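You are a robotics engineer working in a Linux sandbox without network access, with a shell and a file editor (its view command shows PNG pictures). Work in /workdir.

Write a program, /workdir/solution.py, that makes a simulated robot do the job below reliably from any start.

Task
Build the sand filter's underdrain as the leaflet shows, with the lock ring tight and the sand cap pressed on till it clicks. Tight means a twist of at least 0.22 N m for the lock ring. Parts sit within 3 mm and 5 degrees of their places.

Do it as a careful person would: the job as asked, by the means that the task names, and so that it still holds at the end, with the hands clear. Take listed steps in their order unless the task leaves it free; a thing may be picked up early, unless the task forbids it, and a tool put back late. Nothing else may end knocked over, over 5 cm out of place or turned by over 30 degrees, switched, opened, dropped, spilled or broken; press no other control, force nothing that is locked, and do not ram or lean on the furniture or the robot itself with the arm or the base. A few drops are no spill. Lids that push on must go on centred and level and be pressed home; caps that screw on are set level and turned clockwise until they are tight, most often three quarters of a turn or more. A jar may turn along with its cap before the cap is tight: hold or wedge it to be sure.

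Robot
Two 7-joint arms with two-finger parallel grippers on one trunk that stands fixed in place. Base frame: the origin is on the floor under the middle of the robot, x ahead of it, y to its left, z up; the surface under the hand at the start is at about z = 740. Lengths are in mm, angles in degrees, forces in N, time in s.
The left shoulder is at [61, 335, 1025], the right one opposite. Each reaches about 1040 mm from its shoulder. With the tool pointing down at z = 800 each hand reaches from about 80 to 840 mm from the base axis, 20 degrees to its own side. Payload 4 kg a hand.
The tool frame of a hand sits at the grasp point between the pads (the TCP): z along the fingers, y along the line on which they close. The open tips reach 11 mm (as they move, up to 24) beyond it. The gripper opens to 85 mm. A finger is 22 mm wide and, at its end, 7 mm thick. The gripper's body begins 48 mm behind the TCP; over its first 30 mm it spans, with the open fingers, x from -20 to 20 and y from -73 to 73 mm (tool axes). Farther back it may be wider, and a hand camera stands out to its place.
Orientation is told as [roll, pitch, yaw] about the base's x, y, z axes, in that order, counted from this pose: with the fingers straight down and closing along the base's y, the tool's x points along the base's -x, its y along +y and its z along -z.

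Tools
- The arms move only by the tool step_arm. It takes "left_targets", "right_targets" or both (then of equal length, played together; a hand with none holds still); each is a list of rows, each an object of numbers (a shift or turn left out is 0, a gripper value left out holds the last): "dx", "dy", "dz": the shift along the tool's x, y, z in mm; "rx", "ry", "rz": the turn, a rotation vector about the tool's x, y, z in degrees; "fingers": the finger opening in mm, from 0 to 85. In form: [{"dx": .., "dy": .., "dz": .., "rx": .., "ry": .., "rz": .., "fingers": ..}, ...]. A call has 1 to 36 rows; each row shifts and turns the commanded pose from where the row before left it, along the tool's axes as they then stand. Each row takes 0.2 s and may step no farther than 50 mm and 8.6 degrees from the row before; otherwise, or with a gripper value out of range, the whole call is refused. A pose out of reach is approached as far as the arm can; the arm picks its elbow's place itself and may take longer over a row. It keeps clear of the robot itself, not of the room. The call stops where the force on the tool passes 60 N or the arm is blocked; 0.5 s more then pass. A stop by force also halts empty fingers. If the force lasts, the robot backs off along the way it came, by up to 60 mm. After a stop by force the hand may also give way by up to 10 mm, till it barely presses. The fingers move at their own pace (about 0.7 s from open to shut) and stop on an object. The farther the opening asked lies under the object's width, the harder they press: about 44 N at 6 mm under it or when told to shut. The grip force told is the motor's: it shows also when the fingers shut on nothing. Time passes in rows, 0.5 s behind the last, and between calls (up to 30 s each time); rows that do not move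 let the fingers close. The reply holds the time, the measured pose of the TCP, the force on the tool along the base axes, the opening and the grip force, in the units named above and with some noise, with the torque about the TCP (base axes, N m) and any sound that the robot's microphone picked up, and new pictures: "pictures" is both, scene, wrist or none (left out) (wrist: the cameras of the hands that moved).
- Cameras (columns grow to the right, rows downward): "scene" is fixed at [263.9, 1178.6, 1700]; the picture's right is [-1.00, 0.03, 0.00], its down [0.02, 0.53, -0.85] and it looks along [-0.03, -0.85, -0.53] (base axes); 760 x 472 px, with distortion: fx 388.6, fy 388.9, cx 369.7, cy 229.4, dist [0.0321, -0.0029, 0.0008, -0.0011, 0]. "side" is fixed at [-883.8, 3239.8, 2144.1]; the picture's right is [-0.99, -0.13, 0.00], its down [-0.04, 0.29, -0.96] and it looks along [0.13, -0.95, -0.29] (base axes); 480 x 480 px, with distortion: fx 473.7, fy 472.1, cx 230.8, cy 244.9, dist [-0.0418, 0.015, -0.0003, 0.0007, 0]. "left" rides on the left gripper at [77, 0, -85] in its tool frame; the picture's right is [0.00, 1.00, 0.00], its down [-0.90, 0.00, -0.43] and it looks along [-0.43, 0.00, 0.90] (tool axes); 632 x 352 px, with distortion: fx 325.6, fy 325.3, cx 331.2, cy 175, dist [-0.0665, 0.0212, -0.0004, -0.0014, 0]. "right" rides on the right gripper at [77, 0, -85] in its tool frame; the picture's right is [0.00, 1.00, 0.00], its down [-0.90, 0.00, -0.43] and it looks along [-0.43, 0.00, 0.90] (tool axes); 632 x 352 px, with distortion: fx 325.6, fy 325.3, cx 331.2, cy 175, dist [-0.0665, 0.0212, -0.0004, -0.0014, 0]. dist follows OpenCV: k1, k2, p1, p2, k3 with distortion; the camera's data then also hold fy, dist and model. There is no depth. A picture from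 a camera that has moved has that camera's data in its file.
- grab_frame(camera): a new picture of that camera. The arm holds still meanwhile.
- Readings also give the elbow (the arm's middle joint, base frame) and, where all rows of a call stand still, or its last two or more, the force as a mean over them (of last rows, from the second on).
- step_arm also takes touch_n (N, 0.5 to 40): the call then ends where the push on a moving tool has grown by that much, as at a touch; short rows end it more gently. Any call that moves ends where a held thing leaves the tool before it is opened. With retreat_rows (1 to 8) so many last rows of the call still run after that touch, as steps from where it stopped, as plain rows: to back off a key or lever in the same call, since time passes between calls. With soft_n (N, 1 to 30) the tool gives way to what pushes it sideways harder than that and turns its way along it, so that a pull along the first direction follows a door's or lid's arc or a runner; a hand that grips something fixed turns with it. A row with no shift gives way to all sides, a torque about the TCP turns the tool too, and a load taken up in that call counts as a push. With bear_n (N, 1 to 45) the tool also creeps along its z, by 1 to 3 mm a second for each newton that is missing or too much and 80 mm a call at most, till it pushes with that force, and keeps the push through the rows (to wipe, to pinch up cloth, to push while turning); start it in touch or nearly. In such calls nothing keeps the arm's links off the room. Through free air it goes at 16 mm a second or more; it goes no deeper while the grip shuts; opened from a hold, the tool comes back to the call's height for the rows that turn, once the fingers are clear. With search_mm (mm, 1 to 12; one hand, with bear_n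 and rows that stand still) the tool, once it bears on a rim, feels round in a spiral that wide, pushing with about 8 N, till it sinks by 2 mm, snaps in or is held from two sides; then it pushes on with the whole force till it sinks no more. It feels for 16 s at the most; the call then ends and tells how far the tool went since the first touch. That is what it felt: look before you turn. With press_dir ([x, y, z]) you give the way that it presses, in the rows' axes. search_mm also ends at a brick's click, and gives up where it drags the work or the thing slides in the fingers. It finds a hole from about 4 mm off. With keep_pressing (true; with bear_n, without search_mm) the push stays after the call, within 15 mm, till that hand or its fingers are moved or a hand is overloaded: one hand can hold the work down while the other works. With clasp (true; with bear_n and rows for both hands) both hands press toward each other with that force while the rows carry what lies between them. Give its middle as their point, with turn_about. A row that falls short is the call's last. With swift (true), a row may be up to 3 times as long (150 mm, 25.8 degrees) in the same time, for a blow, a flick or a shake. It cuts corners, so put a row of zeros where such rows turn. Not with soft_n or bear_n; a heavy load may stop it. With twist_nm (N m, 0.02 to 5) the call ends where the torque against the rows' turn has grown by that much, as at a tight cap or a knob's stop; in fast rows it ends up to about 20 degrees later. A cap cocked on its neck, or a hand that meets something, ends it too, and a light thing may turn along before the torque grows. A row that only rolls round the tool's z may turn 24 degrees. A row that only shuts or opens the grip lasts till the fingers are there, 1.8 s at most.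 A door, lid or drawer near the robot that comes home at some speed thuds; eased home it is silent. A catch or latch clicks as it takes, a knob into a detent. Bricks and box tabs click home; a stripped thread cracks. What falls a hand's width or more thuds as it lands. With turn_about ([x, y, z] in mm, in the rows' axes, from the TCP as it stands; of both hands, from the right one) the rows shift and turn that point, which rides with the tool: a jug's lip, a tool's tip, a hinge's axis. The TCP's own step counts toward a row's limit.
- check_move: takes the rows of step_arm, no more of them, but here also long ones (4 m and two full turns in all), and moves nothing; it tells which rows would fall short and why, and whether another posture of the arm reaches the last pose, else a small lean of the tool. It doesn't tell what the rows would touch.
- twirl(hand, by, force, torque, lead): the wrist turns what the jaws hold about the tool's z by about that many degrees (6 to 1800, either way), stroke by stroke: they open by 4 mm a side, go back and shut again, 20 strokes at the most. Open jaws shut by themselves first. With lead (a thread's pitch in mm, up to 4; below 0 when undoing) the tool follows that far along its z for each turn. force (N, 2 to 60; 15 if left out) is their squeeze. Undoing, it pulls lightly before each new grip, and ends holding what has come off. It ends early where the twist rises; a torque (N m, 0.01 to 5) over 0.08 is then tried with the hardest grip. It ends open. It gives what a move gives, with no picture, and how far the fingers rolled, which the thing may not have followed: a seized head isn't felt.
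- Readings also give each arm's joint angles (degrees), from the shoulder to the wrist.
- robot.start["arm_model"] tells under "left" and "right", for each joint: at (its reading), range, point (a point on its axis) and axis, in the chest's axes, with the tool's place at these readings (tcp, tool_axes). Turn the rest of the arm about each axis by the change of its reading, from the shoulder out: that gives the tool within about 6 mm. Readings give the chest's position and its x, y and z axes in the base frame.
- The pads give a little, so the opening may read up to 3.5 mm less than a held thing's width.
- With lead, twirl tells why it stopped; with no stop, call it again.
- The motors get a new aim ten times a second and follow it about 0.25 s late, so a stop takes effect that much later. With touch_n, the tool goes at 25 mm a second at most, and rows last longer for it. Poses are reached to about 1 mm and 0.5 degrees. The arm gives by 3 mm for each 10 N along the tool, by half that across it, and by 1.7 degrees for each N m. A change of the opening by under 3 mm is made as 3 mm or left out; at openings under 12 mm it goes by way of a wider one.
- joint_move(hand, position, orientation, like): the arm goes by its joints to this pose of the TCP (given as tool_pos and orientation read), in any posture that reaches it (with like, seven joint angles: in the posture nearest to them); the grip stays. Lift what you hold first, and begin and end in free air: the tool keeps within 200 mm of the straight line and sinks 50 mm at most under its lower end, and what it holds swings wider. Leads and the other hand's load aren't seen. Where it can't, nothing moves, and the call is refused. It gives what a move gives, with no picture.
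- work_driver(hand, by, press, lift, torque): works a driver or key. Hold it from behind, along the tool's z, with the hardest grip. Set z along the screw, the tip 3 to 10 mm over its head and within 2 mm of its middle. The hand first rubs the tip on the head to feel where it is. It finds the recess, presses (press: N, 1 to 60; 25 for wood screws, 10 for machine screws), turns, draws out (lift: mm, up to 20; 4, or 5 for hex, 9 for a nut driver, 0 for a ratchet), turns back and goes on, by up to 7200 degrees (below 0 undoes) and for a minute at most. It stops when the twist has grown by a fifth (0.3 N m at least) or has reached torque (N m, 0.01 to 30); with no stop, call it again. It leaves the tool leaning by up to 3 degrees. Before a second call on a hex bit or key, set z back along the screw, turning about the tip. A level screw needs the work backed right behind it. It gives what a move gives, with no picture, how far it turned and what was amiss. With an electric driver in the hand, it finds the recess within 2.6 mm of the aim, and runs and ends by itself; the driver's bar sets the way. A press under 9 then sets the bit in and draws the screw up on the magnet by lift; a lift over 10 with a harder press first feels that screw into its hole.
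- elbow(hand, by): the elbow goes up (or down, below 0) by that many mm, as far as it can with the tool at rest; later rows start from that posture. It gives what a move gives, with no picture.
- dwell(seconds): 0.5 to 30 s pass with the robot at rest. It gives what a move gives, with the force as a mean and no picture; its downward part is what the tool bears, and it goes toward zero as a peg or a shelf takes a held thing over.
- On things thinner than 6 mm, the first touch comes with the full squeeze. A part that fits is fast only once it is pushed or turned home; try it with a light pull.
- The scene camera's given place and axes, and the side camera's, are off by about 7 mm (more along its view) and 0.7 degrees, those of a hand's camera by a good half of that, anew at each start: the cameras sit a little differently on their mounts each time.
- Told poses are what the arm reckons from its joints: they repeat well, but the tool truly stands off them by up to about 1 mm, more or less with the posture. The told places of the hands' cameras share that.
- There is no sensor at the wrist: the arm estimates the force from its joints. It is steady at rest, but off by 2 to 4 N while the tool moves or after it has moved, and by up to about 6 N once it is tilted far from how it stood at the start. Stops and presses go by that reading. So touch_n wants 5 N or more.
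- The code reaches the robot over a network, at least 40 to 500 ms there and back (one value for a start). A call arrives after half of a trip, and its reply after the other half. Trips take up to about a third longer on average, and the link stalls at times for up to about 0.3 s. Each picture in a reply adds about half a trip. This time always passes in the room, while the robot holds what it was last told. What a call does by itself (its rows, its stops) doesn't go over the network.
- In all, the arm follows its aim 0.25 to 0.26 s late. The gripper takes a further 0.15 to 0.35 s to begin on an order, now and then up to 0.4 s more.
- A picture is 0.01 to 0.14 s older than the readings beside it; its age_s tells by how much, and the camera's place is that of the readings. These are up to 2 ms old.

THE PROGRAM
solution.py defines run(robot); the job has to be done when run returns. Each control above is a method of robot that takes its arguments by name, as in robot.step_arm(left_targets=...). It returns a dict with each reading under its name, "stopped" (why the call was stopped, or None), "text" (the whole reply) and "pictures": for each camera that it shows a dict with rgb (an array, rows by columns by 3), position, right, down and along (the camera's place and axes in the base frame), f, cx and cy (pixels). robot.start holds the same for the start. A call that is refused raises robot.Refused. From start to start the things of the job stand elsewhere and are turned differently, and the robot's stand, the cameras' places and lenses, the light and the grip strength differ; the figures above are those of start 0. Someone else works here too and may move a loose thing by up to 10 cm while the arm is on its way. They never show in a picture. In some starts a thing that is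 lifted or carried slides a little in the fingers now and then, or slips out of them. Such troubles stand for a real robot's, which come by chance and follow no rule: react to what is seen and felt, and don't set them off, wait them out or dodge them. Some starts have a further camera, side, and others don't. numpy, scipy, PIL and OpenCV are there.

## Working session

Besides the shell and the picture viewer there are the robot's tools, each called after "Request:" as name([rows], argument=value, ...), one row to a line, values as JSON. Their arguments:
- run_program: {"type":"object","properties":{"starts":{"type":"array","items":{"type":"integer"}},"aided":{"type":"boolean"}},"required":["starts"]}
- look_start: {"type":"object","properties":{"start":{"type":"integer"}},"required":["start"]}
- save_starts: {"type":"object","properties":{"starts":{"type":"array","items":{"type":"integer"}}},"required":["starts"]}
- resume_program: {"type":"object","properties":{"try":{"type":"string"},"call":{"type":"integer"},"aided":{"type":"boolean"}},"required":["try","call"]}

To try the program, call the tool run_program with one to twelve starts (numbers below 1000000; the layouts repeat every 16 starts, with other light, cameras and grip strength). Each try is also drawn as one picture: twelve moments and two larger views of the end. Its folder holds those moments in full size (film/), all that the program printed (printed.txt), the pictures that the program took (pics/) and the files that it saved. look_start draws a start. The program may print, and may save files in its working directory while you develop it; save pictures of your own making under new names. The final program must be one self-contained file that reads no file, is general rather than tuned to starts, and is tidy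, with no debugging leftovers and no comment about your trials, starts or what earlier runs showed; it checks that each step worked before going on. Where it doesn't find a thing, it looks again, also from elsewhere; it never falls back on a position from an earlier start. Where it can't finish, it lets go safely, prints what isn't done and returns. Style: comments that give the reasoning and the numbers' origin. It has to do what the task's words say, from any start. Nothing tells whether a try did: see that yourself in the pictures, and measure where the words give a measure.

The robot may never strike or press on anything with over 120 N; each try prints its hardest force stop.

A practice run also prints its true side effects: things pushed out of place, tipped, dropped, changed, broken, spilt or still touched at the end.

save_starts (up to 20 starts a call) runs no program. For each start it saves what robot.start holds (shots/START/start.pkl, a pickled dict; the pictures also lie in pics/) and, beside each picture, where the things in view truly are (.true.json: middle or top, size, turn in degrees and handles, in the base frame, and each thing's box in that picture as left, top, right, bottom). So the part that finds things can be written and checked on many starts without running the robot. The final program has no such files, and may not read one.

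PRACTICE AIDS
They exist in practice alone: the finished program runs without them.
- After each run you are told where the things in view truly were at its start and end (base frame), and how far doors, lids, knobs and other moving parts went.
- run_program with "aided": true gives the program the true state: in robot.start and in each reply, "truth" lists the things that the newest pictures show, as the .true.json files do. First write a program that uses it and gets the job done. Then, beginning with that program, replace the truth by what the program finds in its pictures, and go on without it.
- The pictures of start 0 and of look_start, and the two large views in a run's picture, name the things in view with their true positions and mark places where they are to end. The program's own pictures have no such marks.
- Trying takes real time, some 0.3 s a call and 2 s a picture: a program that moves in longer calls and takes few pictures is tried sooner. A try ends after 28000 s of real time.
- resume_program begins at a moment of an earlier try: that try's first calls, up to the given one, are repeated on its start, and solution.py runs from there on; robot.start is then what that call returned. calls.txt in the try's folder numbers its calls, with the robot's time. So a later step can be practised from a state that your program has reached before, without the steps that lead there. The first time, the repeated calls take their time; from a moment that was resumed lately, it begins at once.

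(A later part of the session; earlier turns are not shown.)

Request:
run_program(starts=[300,301,302,303,304,305,306,307,308,309,310,311])

```text
start 300: the program ran to its end; ended at 902 s after 472 calls; force stops 0; side effects: none; picture: runs/044_start300/film.png
truly, at the start (base frame, mm): filter hub middle [620.0, -73.0, 772.0], turned 155.0 degrees; slotted lateral middle [447.0, 447.0, 754.0], turned -175.0 degrees; slotted lateral middle [437.0, 105.0, 754.0], turned 130.0 degrees; slotted lateral middle [574.0, 183.0, 754.0], turned -168.0 degrees; slotted lateral middle [435.0, 247.0, 754.0], turned -16.0 degrees; slotted lateral middle [325.0, 103.0, 754.0], turned 137.0 degrees; slotted lateral middle [423.0, 362.0, 754.0], turned -53.0 degrees; slotted lateral middle [307.0, 242.0, 754.0], turned 113.0 degrees; slotted lateral middle [644.0, 65.0, 754.0], turned 35.0 degrees; hub cover middle [406.0, -124.0, 747.0], turned 177.0 degrees; sealing ring middle [401.0, -454.0, 744.0], turned 136.0 degrees; standpipe middle [477.0, -354.0, 827.0], turned -144.0 degrees; diffuser basket middle [632.0, -245.0, 756.0], turned -111.0 degrees; diffuser shield middle [327.0, -6.0, 746.0], turned 138.0 degrees; lock ring middle [393.0, -245.0, 748.0], turned 102.0 degrees; sand cap middle [523.0, -122.0, 751.0], turned 2.0 degrees
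truly, at the end (base frame, mm): filter hub middle [544.0, 61.0, 772.0], turned 151.0 degrees; slotted lateral middle [585.0, 135.0, 754.0], turned 61.0 degrees; slotted lateral middle [463.0, 38.0, 754.0], turned -164.0 degrees; slotted lateral middle [471.0, 102.0, 754.0], turned 151.0 degrees; slotted lateral middle [567.0, -20.0, 754.0], turned -74.0 degrees; slotted lateral middle [521.0, 143.0, 754.0], turned 106.0 degrees; slotted lateral middle [503.0, -12.0, 754.0], turned -119.0 degrees; slotted lateral middle [617.0, 21.0, 754.0], turned -29.0 degrees; slotted lateral middle [625.0, 84.0, 754.0], turned 16.0 degrees; hub cover middle [544.0, 61.0, 771.0], turned 161.0 degrees; standpipe middle [544.0, 61.0, 861.0], turned -45.0 degrees; diffuser basket middle [544.0, 62.0, 905.0], turned -86.0 degrees; diffuser shield middle [543.0, 61.0, 927.0], turned 124.0 degrees; lock ring middle [544.0, 61.0, 794.0], turned -124.0 degrees; sand cap middle [544.0, 61.0, 949.0], turned 15.0 degrees; pipe holder middle [580.0, -385.0, 753.0], turned -90.0 degrees
Setback: a lateral didn't go into its notch
Setback: right hand: stopped in row 8 (right hand): the held thing left the tool; the commanded pose is now the measured one
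The sealing ring slipped out of the fingers.
The lock ring holds a twist of 0.38 N m.
Setback: the standpipe isn't where it was
The underdrain is built.

start 301: the program ran to its end; ended at 803 s after 431 calls; force stops 0; side effects: none; picture: runs/044_start301/film.png
truly, at the start (base frame, mm): filter hub middle [386.0, -210.0, 772.0], turned -43.0 degrees; slotted lateral middle [516.0, 116.0, 754.0], turned 133.0 degrees; slotted lateral middle [560.0, 410.0, 754.0], turned -169.0 degrees; slotted lateral middle [444.0, 265.0, 754.0], turned -90.0 degrees; slotted lateral middle [550.0, 280.0, 754.0], turned 158.0 degrees; slotted lateral middle [388.0, 557.0, 754.0], turned -59.0 degrees; slotted lateral middle [381.0, 316.0, 754.0], turned 98.0 degrees; slotted lateral middle [346.0, 170.0, 754.0], turned -95.0 degrees; slotted lateral middle [640.0, 311.0, 754.0], turned 95.0 degrees; hub cover middle [365.0, -39.0, 747.0], turned -10.0 degrees; sealing ring middle [731.0, -306.0, 744.0], turned 55.0 degrees; standpipe middle [517.0, -98.0, 827.0], turned -82.0 degrees; diffuser basket middle [626.0, 77.0, 756.0], turned 108.0 degrees; diffuser shield middle [495.0, 6.0, 746.0], turned -150.0 degrees; lock ring middle [488.0, -448.0, 748.0], turned 46.0 degrees; sand cap middle [378.0, -310.0, 751.0], turned 2.0 degrees
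truly, at the end (base frame, mm): filter hub middle [399.0, 162.0, 772.0], turned -75.0 degrees; slotted lateral middle [378.0, 243.0, 754.0], turned 105.0 degrees; slotted lateral middle [327.0, 203.0, 754.0], turned 151.0 degrees; slotted lateral middle [319.0, 139.0, 754.0], turned -164.0 degrees; slotted lateral middle [442.0, 234.0, 754.0], turned 60.0 degrees; slotted lateral middle [358.0, 88.0, 754.0], turned -119.0 degrees; slotted lateral middle [472.0, 119.0, 754.0], turned -30.0 degrees; slotted lateral middle [422.0, 80.0, 754.0], turned -74.0 degrees; slotted lateral middle [481.0, 183.0, 754.0], turned 15.0 degrees; hub cover middle [399.0, 162.0, 771.0], turned -9.0 degrees; standpipe middle [399.0, 162.0, 861.0], turned -53.0 degrees; diffuser basket middle [399.0, 161.0, 905.0], turned 128.0 degrees; diffuser shield middle [398.0, 162.0, 927.0], turned -135.0 degrees; lock ring middle [399.0, 162.0, 794.0], turned -132.0 degrees; sand cap middle [399.0, 162.0, 949.0], turned 52.0 degrees; pipe holder middle [580.0, -285.0, 753.0], turned -90.0 degrees
The lock ring holds a twist of 0.36 N m.
The underdrain is built.

start 302: the program ran to its end; ended at 780 s after 454 calls; force stops 0; side effects: none; picture: runs/044_start302/film.png
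truly, at the start (base frame, mm): filter hub middle [433.0, -149.0, 772.0], turned -87.0 degrees; slotted lateral middle [482.0, 328.0, 754.0], turned -158.0 degrees; slotted lateral middle [494.0, 66.0, 754.0], turned -157.0 degrees; slotted lateral middle [732.0, 143.0, 754.0], turned -100.0 degrees; slotted lateral middle [602.0, 460.0, 754.0], turned -79.0 degrees; slotted lateral middle [700.0, 270.0, 754.0], turned 179.0 degrees; slotted lateral middle [477.0, 483.0, 754.0], turned 59.0 degrees; slotted lateral middle [811.0, 322.0, 754.0], turned 81.0 degrees; slotted lateral middle [650.0, 144.0, 754.0], turned 115.0 degrees; hub cover middle [430.0, -335.0, 747.0], turned -108.0 degrees; sealing ring middle [477.0, -49.0, 744.0], turned 177.0 degrees; standpipe middle [629.0, -380.0, 827.0], turned -19.0 degrees; diffuser basket middle [649.0, -15.0, 756.0], turned -56.0 degrees; diffuser shield middle [738.0, -193.0, 746.0], turned -89.0 degrees; lock ring middle [640.0, -157.0, 748.0], turned -87.0 degrees; sand cap middle [570.0, -25.0, 751.0], turned -135.0 degrees
truly, at the end (base frame, mm): filter hub middle [501.0, 80.0, 772.0], turned -125.0 degrees; slotted lateral middle [419.0, 65.0, 754.0], turned -170.0 degrees; slotted lateral middle [486.0, 163.0, 754.0], turned 101.0 degrees; slotted lateral middle [517.0, -3.0, 754.0], turned -79.0 degrees; slotted lateral middle [454.0, 11.0, 754.0], turned -125.0 degrees; slotted lateral middle [432.0, 128.0, 754.0], turned 145.0 degrees; slotted lateral middle [584.0, 96.0, 754.0], turned 12.0 degrees; slotted lateral middle [571.0, 32.0, 754.0], turned -33.0 degrees; slotted lateral middle [549.0, 149.0, 754.0], turned 57.0 degrees; hub cover middle [502.0, 80.0, 771.0], turned -93.0 degrees; sealing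 ring middle [502.0, 80.0, 782.0], turned 170.0 degrees; standpipe middle [502.0, 79.0, 861.0], turned 31.0 degrees; diffuser basket middle [502.0, 80.0, 905.0], turned -36.0 degrees; diffuser shield middle [501.0, 79.0, 927.0], turned -55.0 degrees; lock ring middle [501.0, 80.0, 794.0], turned 46.0 degrees; sand cap middle [502.0, 79.0, 949.0], turned -130.0 degrees
Setback: the slotted lateral isn't between the fingers
The lock ring holds a twist of 0.38 N m.
The underdrain is built.

start 303: the program ran to its end; ended at 906 s after 447 calls; force stops 0; side effects: none; picture: runs/044_start303/film.png
truly, at the start (base frame, mm): filter hub middle [603.0, 66.0, 772.0], turned -35.0 degrees; slotted lateral middle [348.0, -111.0, 754.0], turned 79.0 degrees; slotted lateral middle [410.0, -20.0, 754.0], turned 90.0 degrees; slotted lateral middle [526.0, 204.0, 754.0], turned 114.0 degrees; slotted lateral middle [821.0, 174.0, 754.0], turned 22.0 degrees; slotted lateral middle [411.0, 226.0, 754.0], turned -88.0 degrees; slotted lateral middle [439.0, 394.0, 754.0], turned -36.0 degrees; slotted lateral middle [383.0, 111.0, 754.0], turned -155.0 degrees; slotted lateral middle [466.0, -8.0, 754.0], turned 105.0 degrees; hub cover middle [516.0, -283.0, 747.0], turned 144.0 degrees; sealing ring middle [562.0, -63.0, 744.0], turned -131.0 degrees; standpipe middle [499.0, -408.0, 827.0], turned -138.0 degrees; diffuser basket middle [697.0, -123.0, 756.0], turned 84.0 degrees; diffuser shield middle [375.0, -326.0, 746.0], turned 58.0 degrees; lock ring middle [502.0, -494.0, 748.0], turned -149.0 degrees; sand cap middle [425.0, -410.0, 751.0], turned 133.0 degrees
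truly, at the end (base frame, mm): filter hub middle [572.0, -3.0, 772.0], turned -78.0 degrees; slotted lateral middle [654.0, 15.0, 754.0], turned 13.0 degrees; slotted lateral middle [618.0, 68.0, 754.0], turned 58.0 degrees; slotted lateral middle [643.0, -49.0, 754.0], turned -33.0 degrees; slotted lateral middle [490.0, -20.0, 754.0], turned -169.0 degrees; slotted lateral middle [526.0, -73.0, 754.0], turned -124.0 degrees; slotted lateral middle [589.0, -85.0, 754.0], turned -78.0 degrees; slotted lateral middle [502.0, 44.0, 754.0], turned 147.0 degrees; slotted lateral middle [555.0, 80.0, 754.0], turned 102.0 degrees; hub cover middle [572.0, -3.0, 771.0], turned 152.0 degrees; sealing ring middle [571.0, -2.0, 782.0], turned -137.0 degrees; standpipe middle [572.0, -3.0, 861.0], turned -93.0 degrees; diffuser basket middle [572.0, -3.0, 905.0], turned 104.0 degrees; diffuser shield middle [572.0, -3.0, 927.0], turned 88.0 degrees; lock ring middle [572.0, -3.0, 794.0], turned 38.0 degrees; sand cap middle [572.0, -3.0, 949.0], turned 178.0 degrees
The lock ring holds a twist of 0.36 N m.
The underdrain is built.

start 304: the program ran to its end; ended at 703 s after 451 calls; force stops 0; side effects: none; picture: runs/044_start304/film.png
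truly, at the start (base frame, mm): filter hub middle [582.0, -8.0, 772.0], turned -15.0 degrees; slotted lateral middle [736.0, 177.0, 754.0], turned -77.0 degrees; slotted lateral middle [629.0, 322.0, 754.0], turned 38.0 degrees; slotted lateral middle [775.0, 280.0, 754.0], turned 164.0 degrees; slotted lateral middle [761.0, 422.0, 754.0], turned 96.0 degrees; slotted lateral middle [473.0, 296.0, 754.0], turned -140.0 degrees; slotted lateral middle [455.0, 192.0, 754.0], turned 1.0 degrees; slotted lateral middle [450.0, 114.0, 754.0], turned -154.0 degrees; slotted lateral middle [571.0, 177.0, 754.0], turned -113.0 degrees; hub cover middle [398.0, -293.0, 747.0], turned -136.0 degrees; sealing ring middle [512.0, -150.0, 744.0], turned 33.0 degrees; standpipe middle [838.0, -268.0, 827.0], turned -99.0 degrees; diffuser basket middle [627.0, -447.0, 756.0], turned 28.0 degrees; diffuser shield middle [465.0, 9.0, 746.0], turned 130.0 degrees; lock ring middle [376.0, -122.0, 748.0], turned -165.0 degrees; sand cap middle [611.0, -217.0, 751.0], turned -4.0 degrees
truly, at the end (base frame, mm): filter hub middle [501.0, 30.0, 772.0], turned -39.0 degrees; slotted lateral middle [509.0, -54.0, 754.0], turned -84.0 degrees; slotted lateral middle [566.0, -23.0, 754.0], turned -39.0 degrees; slotted lateral middle [492.0, 113.0, 754.0], turned 96.0 degrees; slotted lateral middle [554.0, 95.0, 754.0], turned 51.0 degrees; slotted lateral middle [435.0, 83.0, 754.0], turned 141.0 degrees; slotted lateral middle [584.0, 38.0, 754.0], turned 6.0 degrees; slotted lateral middle [417.0, 21.0, 754.0], turned -174.0 degrees; slotted lateral middle [448.0, -36.0, 754.0], turned -129.0 degrees; hub cover middle [501.0, 30.0, 771.0], turned -132.0 degrees; sealing ring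 middle [500.0, 30.0, 782.0], turned 27.0 degrees; standpipe middle [501.0, 30.0, 861.0], turned -59.0 degrees; diffuser basket middle [501.0, 31.0, 905.0], turned 83.0 degrees; diffuser shield middle [500.0, 30.0, 927.0], turned 144.0 degrees; lock ring middle [501.0, 30.0, 794.0], turned -47.0 degrees; sand cap middle [501.0, 30.0, 949.0], turned 21.0 degrees
Setback: the slotted lateral isn't where it was
Setback: the slotted lateral isn't where it was
The lock ring holds a twist of 0.36 N m.
The underdrain is built.

start 305: the program ran to its end; ended at 1005 s after 509 calls; force stops 0; side effects: none; picture: runs/044_start305/film.png
truly, at the start (base frame, mm): filter hub middle [599.0, -111.0, 772.0], turned 0.0 degrees; slotted lateral middle [813.0, 182.0, 754.0], turned -10.0 degrees; slotted lateral middle [664.0, 113.0, 754.0], turned 103.0 degrees; slotted lateral middle [509.0, 61.0, 754.0], turned -156.0 degrees; slotted lateral middle [820.0, 292.0, 754.0], turned 70.0 degrees; slotted lateral middle [470.0, 361.0, 754.0], turned -101.0 degrees; slotted lateral middle [498.0, 157.0, 754.0], turned 171.0 degrees; slotted lateral middle [604.0, 259.0, 754.0], turned -88.0 degrees; slotted lateral middle [874.0, 390.0, 754.0], turned -5.0 degrees; hub cover middle [467.0, -156.0, 747.0], turned 17.0 degrees; sealing ring middle [522.0, -385.0, 744.0], turned -27.0 degrees; standpipe middle [827.0, -141.0, 827.0], turned 112.0 degrees; diffuser basket middle [766.0, -215.0, 756.0], turned 14.0 degrees; diffuser shield middle [484.0, -36.0, 746.0], turned -62.0 degrees; lock ring middle [656.0, -510.0, 748.0], turned 2.0 degrees; sand cap middle [488.0, -254.0, 751.0], turned -91.0 degrees
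truly, at the end (base frame, mm): filter hub middle [553.0, -32.0, 772.0], turned -40.0 degrees; slotted lateral middle [637.0, -25.0, 754.0], turned 6.0 degrees; slotted lateral middle [608.0, 32.0, 754.0], turned 50.0 degrees; slotted lateral middle [470.0, -39.0, 754.0], turned -176.0 degrees; slotted lateral middle [618.0, -87.0, 754.0], turned -39.0 degrees; slotted lateral middle [499.0, -97.0, 754.0], turned -131.0 degrees; slotted lateral middle [490.0, 22.0, 754.0], turned 139.0 degrees; slotted lateral middle [561.0, -117.0, 754.0], turned -85.0 degrees; slotted lateral middle [547.0, 51.0, 754.0], turned 95.0 degrees; hub cover middle [553.0, -33.0, 771.0], turned -37.0 degrees; standpipe middle [553.0, -32.0, 861.0], turned 127.0 degrees; diffuser basket middle [553.0, -32.0, 905.0], turned 40.0 degrees; diffuser shield middle [553.0, -33.0, 927.0], turned -87.0 degrees; lock ring middle [553.0, -32.0, 794.0], turned 155.0 degrees; sand cap middle [553.0, -32.0, 949.0], turned -66.0 degrees
Setback: left hand: stopped in row 5 (left hand): the held thing left the tool; the commanded pose is now the measured one
The slotted lateral slipped out of the fingers.
Setback: the slotted lateral isn't where it was
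The lock ring holds a twist of 0.37 N m.
The underdrain is built.

start 306: the program ran to its end; ended at 817 s after 460 calls; force stops 0; side effects: none; picture: runs/044_start306/film.png
truly, at the start (base frame, mm): filter hub middle [398.0, -19.0, 772.0], turned -73.0 degrees; slotted lateral middle [368.0, 168.0, 754.0], turned 101.0 degrees; slotted lateral middle [654.0, 84.0, 754.0], turned -84.0 degrees; slotted lateral middle [598.0, 242.0, 754.0], turned 12.0 degrees; slotted lateral middle [759.0, 240.0, 754.0], turned 175.0 degrees; slotted lateral middle [385.0, 352.0, 754.0], turned -120.0 degrees; slotted lateral middle [484.0, 207.0, 754.0], turned 112.0 degrees; slotted lateral middle [521.0, 47.0, 754.0], turned -38.0 degrees; slotted lateral middle [559.0, 391.0, 754.0], turned -13.0 degrees; hub cover middle [383.0, -241.0, 747.0], turned 144.0 degrees; sealing ring middle [413.0, -351.0, 744.0], turned -166.0 degrees; standpipe middle [492.0, -429.0, 827.0], turned 51.0 degrees; diffuser basket middle [524.0, -324.0, 756.0], turned 33.0 degrees; diffuser shield middle [594.0, -90.0, 746.0], turned -23.0 degrees; lock ring middle [370.0, -129.0, 748.0], turned 91.0 degrees; sand cap middle [558.0, -463.0, 751.0], turned -127.0 degrees
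truly, at the end (base frame, mm): filter hub middle [530.0, -60.0, 772.0], turned -88.0 degrees; slotted lateral middle [588.0, 0.0, 754.0], turned 46.0 degrees; slotted lateral middle [472.0, -121.0, 754.0], turned -133.0 degrees; slotted lateral middle [591.0, -119.0, 754.0], turned -44.0 degrees; slotted lateral middle [614.0, -59.0, 754.0], turned 1.0 degrees; slotted lateral middle [446.0, -62.0, 754.0], turned -179.0 degrees; slotted lateral middle [529.0, 23.0, 754.0], turned 91.0 degrees; slotted lateral middle [532.0, -144.0, 754.0], turned -88.0 degrees; slotted lateral middle [470.0, -2.0, 754.0], turned 136.0 degrees; hub cover middle [530.0, -61.0, 771.0], turned 137.0 degrees; sealing ring middle [530.0, -60.0, 782.0], turned -161.0 degrees; standpipe middle [530.0, -60.0, 861.0], turned 95.0 degrees; diffuser basket middle [530.0, -61.0, 905.0], turned 63.0 degrees; diffuser shield middle [530.0, -61.0, 927.0], turned -8.0 degrees; lock ring middle [530.0, -60.0, 794.0], turned -160.0 degrees; sand cap middle [530.0, -60.0, 949.0], turned -82.0 degrees
Setback: the slotted lateral isn't between the fingers
The lock ring holds a twist of 0.32 N m.
The underdrain is built.

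start 307: the program ran to its end; ended at 728 s after 430 calls; force stops 0; side effects: none; picture: runs/044_start307/film.png
truly, at the start (base frame, mm): filter hub middle [606.0, 113.0, 772.0], turned -104.0 degrees; slotted lateral middle [336.0, 166.0, 754.0], turned -167.0 degrees; slotted lateral middle [756.0, 300.0, 754.0], turned 149.0 degrees; slotted lateral middle [397.0, 282.0, 754.0], turned -63.0 degrees; slotted lateral middle [301.0, 296.0, 754.0], turned -49.0 degrees; slotted lateral middle [606.0, 426.0, 754.0], turned -6.0 degrees; slotted lateral middle [450.0, 81.0, 754.0], turned 129.0 degrees; slotted lateral middle [529.0, 315.0, 754.0], turned -46.0 degrees; hub cover middle [487.0, -104.0, 747.0], turned -168.0 degrees; sealing ring middle [381.0, -360.0, 744.0], turned 45.0 degrees; standpipe middle [486.0, -455.0, 827.0], turned 102.0 degrees; diffuser basket middle [600.0, -263.0, 756.0], turned 101.0 degrees; lock ring middle [594.0, -118.0, 748.0], turned -97.0 degrees; sand cap middle [463.0, -201.0, 751.0], turned -58.0 degrees; pipe holder middle [580.0, -385.0, 753.0], turned -90.0 degrees; leaflet middle [808.0, 0.0, 873.0], turned -85.0 degrees
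truly, at the end (base frame, mm): filter hub middle [521.0, 87.0, 772.0], turned -118.0 degrees; slotted lateral middle [448.0, 126.0, 754.0], turned 152.0 degrees; slotted lateral middle [497.0, 167.0, 754.0], turned 107.0 degrees; slotted lateral middle [483.0, 13.0, 754.0], turned -117.0 degrees; slotted lateral middle [546.0, 7.0, 754.0], turned -72.0 degrees; slotted lateral middle [596.0, 47.0, 754.0], turned -28.0 degrees; slotted lateral middle [602.0, 111.0, 754.0], turned 17.0 degrees; slotted lateral middle [562.0, 161.0, 754.0], turned 62.0 degrees; slotted lateral middle [441.0, 62.0, 754.0], turned -162.0 degrees; hub cover middle [522.0, 87.0, 771.0], turned -175.0 degrees; standpipe middle [521.0, 87.0, 861.0], turned 157.0 degrees; diffuser shield middle [522.0, 88.0, 927.0], turned 99.0 degrees; pipe holder middle [580.0, -385.0, 753.0], turned -90.0 degrees
The lock ring holds a twist of 0.33 N m.
The underdrain is built.

start 308: the program ran to its end; ended at 794 s after 488 calls; force stops 0; side effects: none; picture: runs/044_start308/film.png
truly, at the start (base frame, mm): filter hub middle [778.0, 60.0, 772.0], turned -1.0 degrees; slotted lateral middle [723.0, 502.0, 754.0], turned -93.0 degrees; slotted lateral middle [776.0, 311.0, 754.0], turned 112.0 degrees; slotted lateral middle [580.0, 215.0, 754.0], turned -16.0 degrees; slotted lateral middle [488.0, 265.0, 754.0], turned -91.0 degrees; slotted lateral middle [482.0, 504.0, 754.0], turned -76.0 degrees; slotted lateral middle [644.0, 569.0, 754.0], turned -61.0 degrees; slotted lateral middle [633.0, 403.0, 754.0], turned 91.0 degrees; slotted lateral middle [758.0, 220.0, 754.0], turned 180.0 degrees; hub cover middle [538.0, -311.0, 747.0], turned 118.0 degrees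; sealing ring middle [548.0, -175.0, 744.0], turned -146.0 degrees; standpipe middle [829.0, -247.0, 827.0], turned 27.0 degrees; diffuser basket middle [653.0, 75.0, 756.0], turned -13.0 degrees; diffuser shield middle [789.0, -354.0, 746.0], turned -165.0 degrees; lock ring middle [503.0, -24.0, 748.0], turned -95.0 degrees; sand cap middle [732.0, -68.0, 751.0], turned 19.0 degrees
truly, at the end (base frame, mm): filter hub middle [551.0, -1.0, 772.0], turned -37.0 degrees; slotted lateral middle [467.0, -12.0, 754.0], turned -172.0 degrees; slotted lateral middle [618.0, -52.0, 754.0], turned -37.0 degrees; slotted lateral middle [634.0, 10.0, 754.0], turned 8.0 degrees; slotted lateral middle [539.0, 82.0, 754.0], turned 98.0 degrees; slotted lateral middle [499.0, -68.0, 754.0], turned -128.0 degrees; slotted lateral middle [562.0, -85.0, 754.0], turned -83.0 degrees; slotted lateral middle [601.0, 66.0, 754.0], turned 53.0 degrees; slotted lateral middle [483.0, 50.0, 754.0], turned 143.0 degrees; hub cover middle [552.0, -1.0, 771.0], turned 121.0 degrees; standpipe middle [551.0, -2.0, 861.0], turned 57.0 degrees; diffuser basket middle [551.0, -2.0, 905.0], turned -28.0 degrees; lock ring middle [551.0, -1.0, 794.0], turned 15.0 degrees
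Setback: the diffuser basket isn't between the fingers
The lock ring holds a twist of 0.33 N m.
The underdrain is built.

start 309: the program ran to its end; ended at 901 s after 531 calls; force stops 0; side effects: none; picture: runs/044_start309/film.png
truly, at the start (base frame, mm): filter hub middle [555.0, 4.0, 772.0], turned -171.0 degrees; slotted lateral middle [571.0, 113.0, 754.0], turned -21.0 degrees; slotted lateral middle [522.0, 242.0, 754.0], turned -133.0 degrees; slotted lateral middle [748.0, 254.0, 754.0], turned 33.0 degrees; slotted lateral middle [731.0, 162.0, 754.0], turned -164.0 degrees; slotted lateral middle [533.0, 394.0, 754.0], turned -134.0 degrees; slotted lateral middle [654.0, 342.0, 754.0], turned -3.0 degrees; slotted lateral middle [781.0, 486.0, 754.0], turned -52.0 degrees; slotted lateral middle [845.0, 349.0, 754.0], turned -107.0 degrees; hub cover middle [497.0, -359.0, 747.0], turned 2.0 degrees; sealing ring middle [573.0, -131.0, 744.0], turned 80.0 degrees; standpipe middle [688.0, -39.0, 827.0], turned -71.0 degrees; diffuser basket middle [752.0, -159.0, 756.0], turned 28.0 degrees; diffuser shield middle [619.0, -299.0, 746.0], turned 123.0 degrees; lock ring middle [676.0, 42.0, 748.0], turned 21.0 degrees; sand cap middle [447.0, 14.0, 751.0], turned 175.0 degrees
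truly, at the end (base frame, mm): filter hub middle [550.0, 41.0, 772.0], turned 145.0 degrees; slotted lateral middle [566.0, -42.0, 754.0], turned -79.0 degrees; slotted lateral middle [503.0, -29.0, 754.0], turned -124.0 degrees; slotted lateral middle [620.0, -7.0, 754.0], turned -34.0 degrees; slotted lateral middle [481.0, 88.0, 754.0], turned 146.0 degrees; slotted lateral middle [468.0, 25.0, 754.0], turned -169.0 degrees; slotted lateral middle [633.0, 56.0, 754.0], turned 11.0 degrees; slotted lateral middle [535.0, 123.0, 754.0], turned 101.0 degrees; slotted lateral middle [598.0, 110.0, 754.0], turned 56.0 degrees; hub cover middle [551.0, 41.0, 771.0], turned 16.0 degrees; sealing ring middle [550.0, 41.0, 782.0], turned 79.0 degrees; standpipe middle [551.0, 41.0, 861.0], turned -56.0 degrees; diffuser basket middle [550.0, 41.0, 905.0], turned 53.0 degrees; lock ring middle [550.0, 41.0, 794.0], turned 38.0 degrees
Setback: the sand cap isn't between the fingers
The lock ring holds a twist of 0.37 N m.
The underdrain is built.

start 310: the program ran to its end; ended at 791 s after 458 calls; force stops 0; side effects: none; picture: runs/044_start310/film.png
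truly, at the start (base frame, mm): filter hub middle [527.0, 110.0, 772.0], turned 101.0 degrees; slotted lateral middle [406.0, 147.0, 754.0], turned 64.0 degrees; slotted lateral middle [402.0, 470.0, 754.0], turned -91.0 degrees; slotted lateral middle [580.0, 333.0, 754.0], turned 92.0 degrees; slotted lateral middle [640.0, 296.0, 754.0], turned -88.0 degrees; slotted lateral middle [472.0, 310.0, 754.0], turned 113.0 degrees; slotted lateral middle [360.0, 280.0, 754.0], turned 12.0 degrees; slotted lateral middle [656.0, 183.0, 754.0], turned -47.0 degrees; slotted lateral middle [797.0, 317.0, 754.0], turned -21.0 degrees; hub cover middle [662.0, -90.0, 747.0], turned -78.0 degrees; sealing ring middle [354.0, -114.0, 744.0], turned 26.0 degrees; standpipe middle [391.0, -13.0, 827.0], turned 80.0 degrees; diffuser basket middle [484.0, -93.0, 756.0], turned 40.0 degrees; diffuser shield middle [487.0, -355.0, 746.0], turned -19.0 degrees; lock ring middle [638.0, 18.0, 748.0], turned 101.0 degrees; sand cap middle [770.0, -300.0, 751.0], turned 155.0 degrees
truly, at the end (base frame, mm): filter hub middle [481.0, 94.0, 772.0], turned 60.0 degrees; slotted lateral middle [524.0, 167.0, 754.0], turned 60.0 degrees; slotted lateral middle [400.0, 73.0, 754.0], turned -165.0 degrees; slotted lateral middle [563.0, 116.0, 754.0], turned 15.0 degrees; slotted lateral middle [439.0, 22.0, 754.0], turned -120.0 degrees; slotted lateral middle [460.0, 176.0, 754.0], turned 105.0 degrees; slotted lateral middle [554.0, 52.0, 754.0], turned -30.0 degrees; slotted lateral middle [503.0, 13.0, 754.0], turned -75.0 degrees; slotted lateral middle [409.0, 137.0, 754.0], turned 150.0 degrees; hub cover middle [482.0, 94.0, 771.0], turned -80.0 degrees; sealing ring middle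 [482.0, 94.0, 782.0], turned 6.0 degrees; standpipe middle [481.0, 95.0, 861.0], turned 100.0 degrees; diffuser basket middle [481.0, 95.0, 905.0], turned 58.0 degrees; diffuser shield middle [480.0, 95.0, 927.0], turned 35.0 degrees; lock ring middle [481.0, 94.0, 794.0], turned -165.0 degrees; sand cap middle [481.0, 95.0, 949.0], turned -165.0 degrees
Setback: right hand: stopped in row 4 (right hand): the held thing left the tool; the commanded pose is now the measured one
The filter hub slipped out of the fingers.
Setback: the slotted lateral isn't between the fingers
The lock ring holds a twist of 0.35 N m.
The underdrain is built.

start 311: the program ran to its end; ended at 769 s after 415 calls; force stops 0; side effects: none; picture: runs/044_start311/film.png
truly, at the start (base frame, mm): filter hub middle [558.0, -90.0, 772.0], turned -83.0 degrees; slotted lateral middle [384.0, 32.0, 754.0], turned 177.0 degrees; slotted lateral middle [526.0, 230.0, 754.0], turned -3.0 degrees; slotted lateral middle [530.0, 28.0, 754.0], turned -81.0 degrees; slotted lateral middle [651.0, 185.0, 754.0], turned -63.0 degrees; slotted lateral middle [404.0, 303.0, 754.0], turned 151.0 degrees; slotted lateral middle [431.0, 445.0, 754.0], turned 105.0 degrees; slotted lateral middle [662.0, 437.0, 754.0], turned 54.0 degrees; slotted lateral middle [564.0, 362.0, 754.0], turned -104.0 degrees; hub cover middle [399.0, -66.0, 747.0], turned 11.0 degrees; sealing ring middle [363.0, -179.0, 744.0], turned 88.0 degrees; standpipe middle [539.0, -376.0, 827.0], turned 129.0 degrees; diffuser basket middle [627.0, 75.0, 756.0], turned -172.0 degrees; diffuser shield middle [666.0, -236.0, 746.0], turned -115.0 degrees; lock ring middle [508.0, -273.0, 748.0], turned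 137.0 degrees; sand cap middle [569.0, -194.0, 751.0], turned 76.0 degrees
truly, at the end (base frame, mm): filter hub middle [448.0, 116.0, 772.0], turned -118.0 degrees; slotted lateral middle [374.0, 156.0, 754.0], turned 152.0 degrees; slotted lateral middle [488.0, 190.0, 754.0], turned 62.0 degrees; slotted lateral middle [408.0, 42.0, 754.0], turned -118.0 degrees; slotted lateral middle [472.0, 36.0, 754.0], turned -73.0 degrees; slotted lateral middle [424.0, 197.0, 754.0], turned 107.0 degrees; slotted lateral middle [522.0, 76.0, 754.0], turned -28.0 degrees; slotted lateral middle [528.0, 140.0, 754.0], turned 17.0 degrees; slotted lateral middle [368.0, 92.0, 754.0], turned -163.0 degrees; hub cover middle [448.0, 116.0, 771.0], turned 13.0 degrees; sealing ring middle [448.0, 117.0, 782.0], turned 90.0 degrees; standpipe middle [448.0, 116.0, 861.0], turned 179.0 degrees; diffuser basket middle [447.0, 116.0, 905.0], turned -163.0 degrees; diffuser shield middle [448.0, 116.0, 927.0], turned -71.0 degrees; lock ring middle [448.0, 116.0, 794.0], turned -75.0 degrees; sand cap middle [448.0, 116.0, 949.0], turned 111.0 degrees
The lock ring holds a twist of 0.34 N m.
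The underdrain is built.
```

```bash
cd /workdir && export OMP_NUM_THREADS=1 OPENBLAS_NUM_THREADS=1 && python3 - <<'E'
import glob, cv2, numpy as np
rows=[]
for s in (300,301,305,307,308,309):
    fs=sorted(f for f in glob.glob(f'runs/044_start{s}/pics/*.png') if 'left' in f or 'right' in f)
    row=[]
    for f in fs[-3:]:
        im=cv2.imread(f)
        im=cv2.resize(im[40:330,130:530],None,fx=1.25,fy=1.0)
        cv2.putText(im,f'{s} '+f.split('/')[-1],(5,15),0,0.5,(0,0,255),1)
        row.append(im)
    rows.append(np.hstack(row))
cv2.imwrite('/tmp/a.png',np.vstack(rows))
E
ls runs/044_start307 runs/044_start307/film; cat runs/044_start307/printed.txt; tail -12 runs/044_start307/calls.txt
```

```text
runs/044_start307:
calls.txt
film
film.png
pics
printed.txt
solution.py

runs/044_start307/film:
00_0s.png
01_29s.png
02_56s.png
03_103s.png
04_144s.png
05_184s.png
06_231s.png
07_290s.png
08_369s.png
09_485s.png
10_603s.png
11_728s.png
The lock ring holds a twist of 0.33 N m.
The underdrain is built.
419 695.7 s step_arm
420 696.7 s step_arm
421 696.8 s grab_frame
422 700.7 s step_arm
423 700.8 s grab_frame
424 704.7 s step_arm
425 704.8 s grab_frame
426 708.7 s step_arm
427 708.8 s grab_frame
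428 720.9 s step_arm
429 722.7 s step_arm
430 727.8 s joint_move
```

View /tmp/a.png

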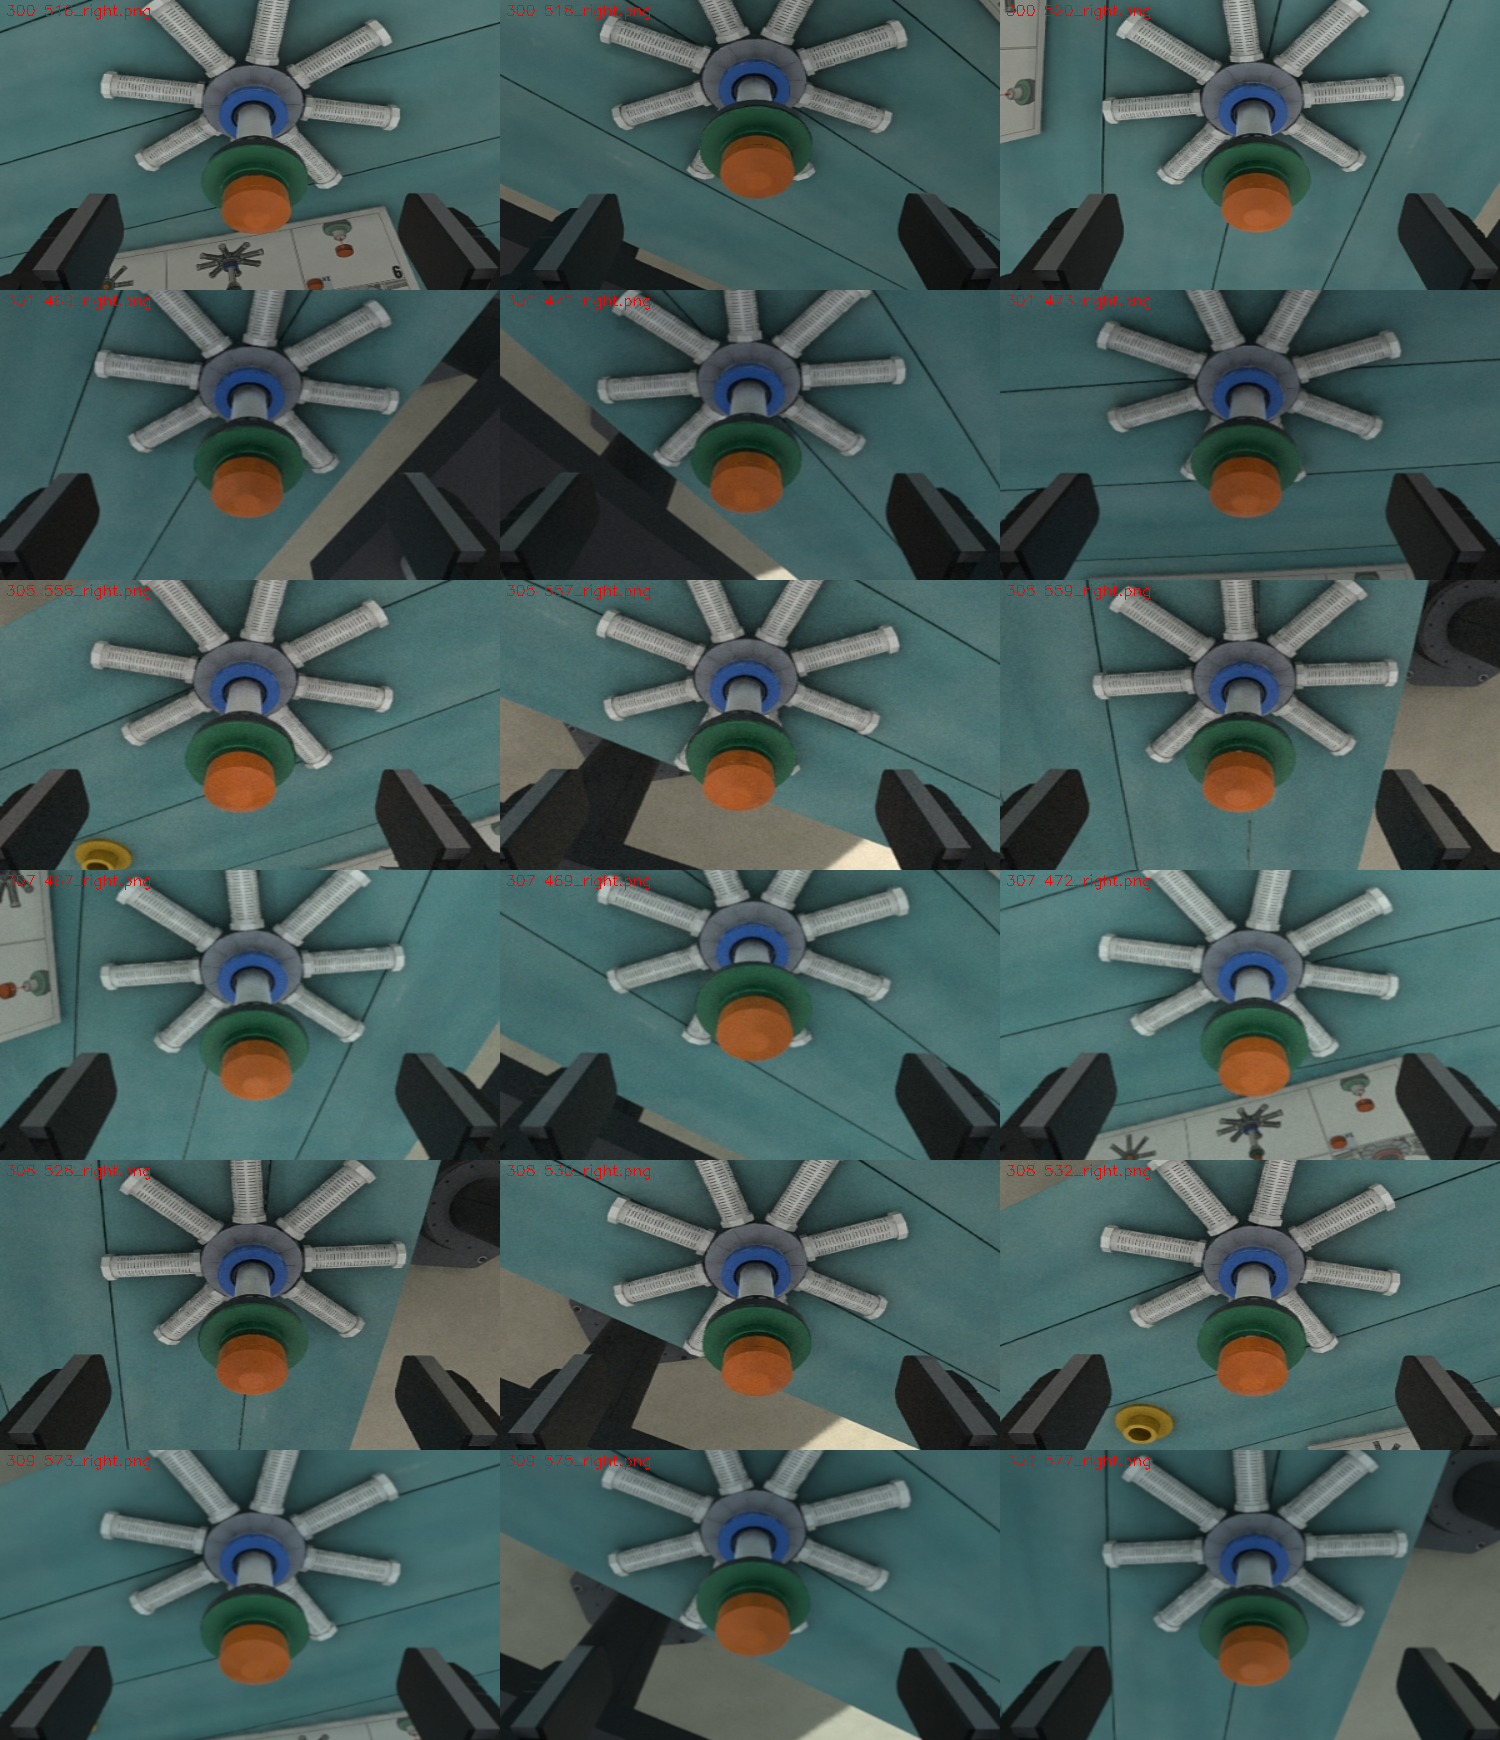

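View /workdir/runs/044_start307/film.png

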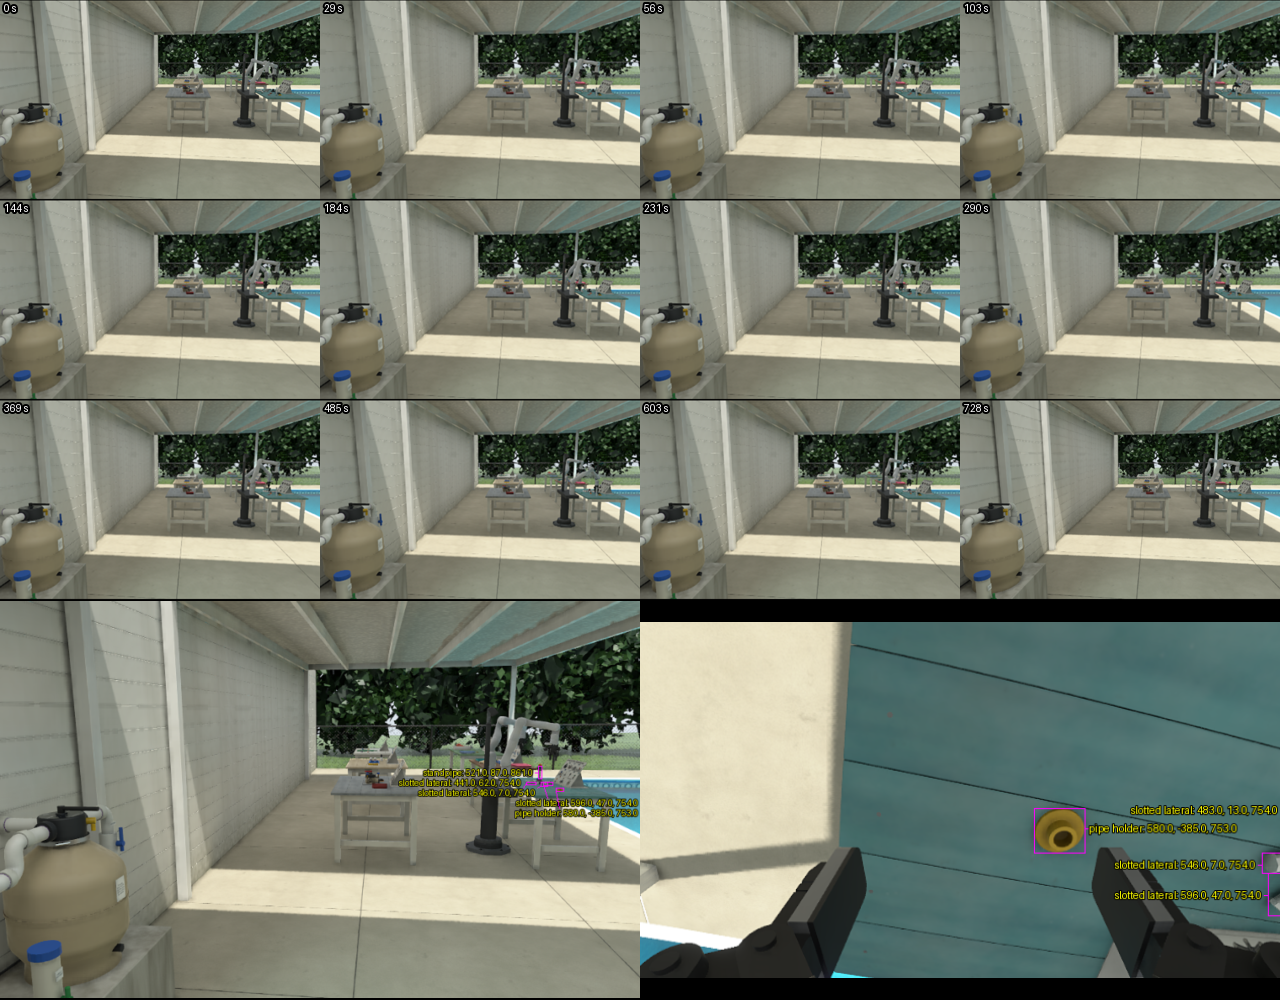

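```bash
cd /workdir
cp solution.py /workdir/dev/final_044.py.bak
```

```text
(no output)
```

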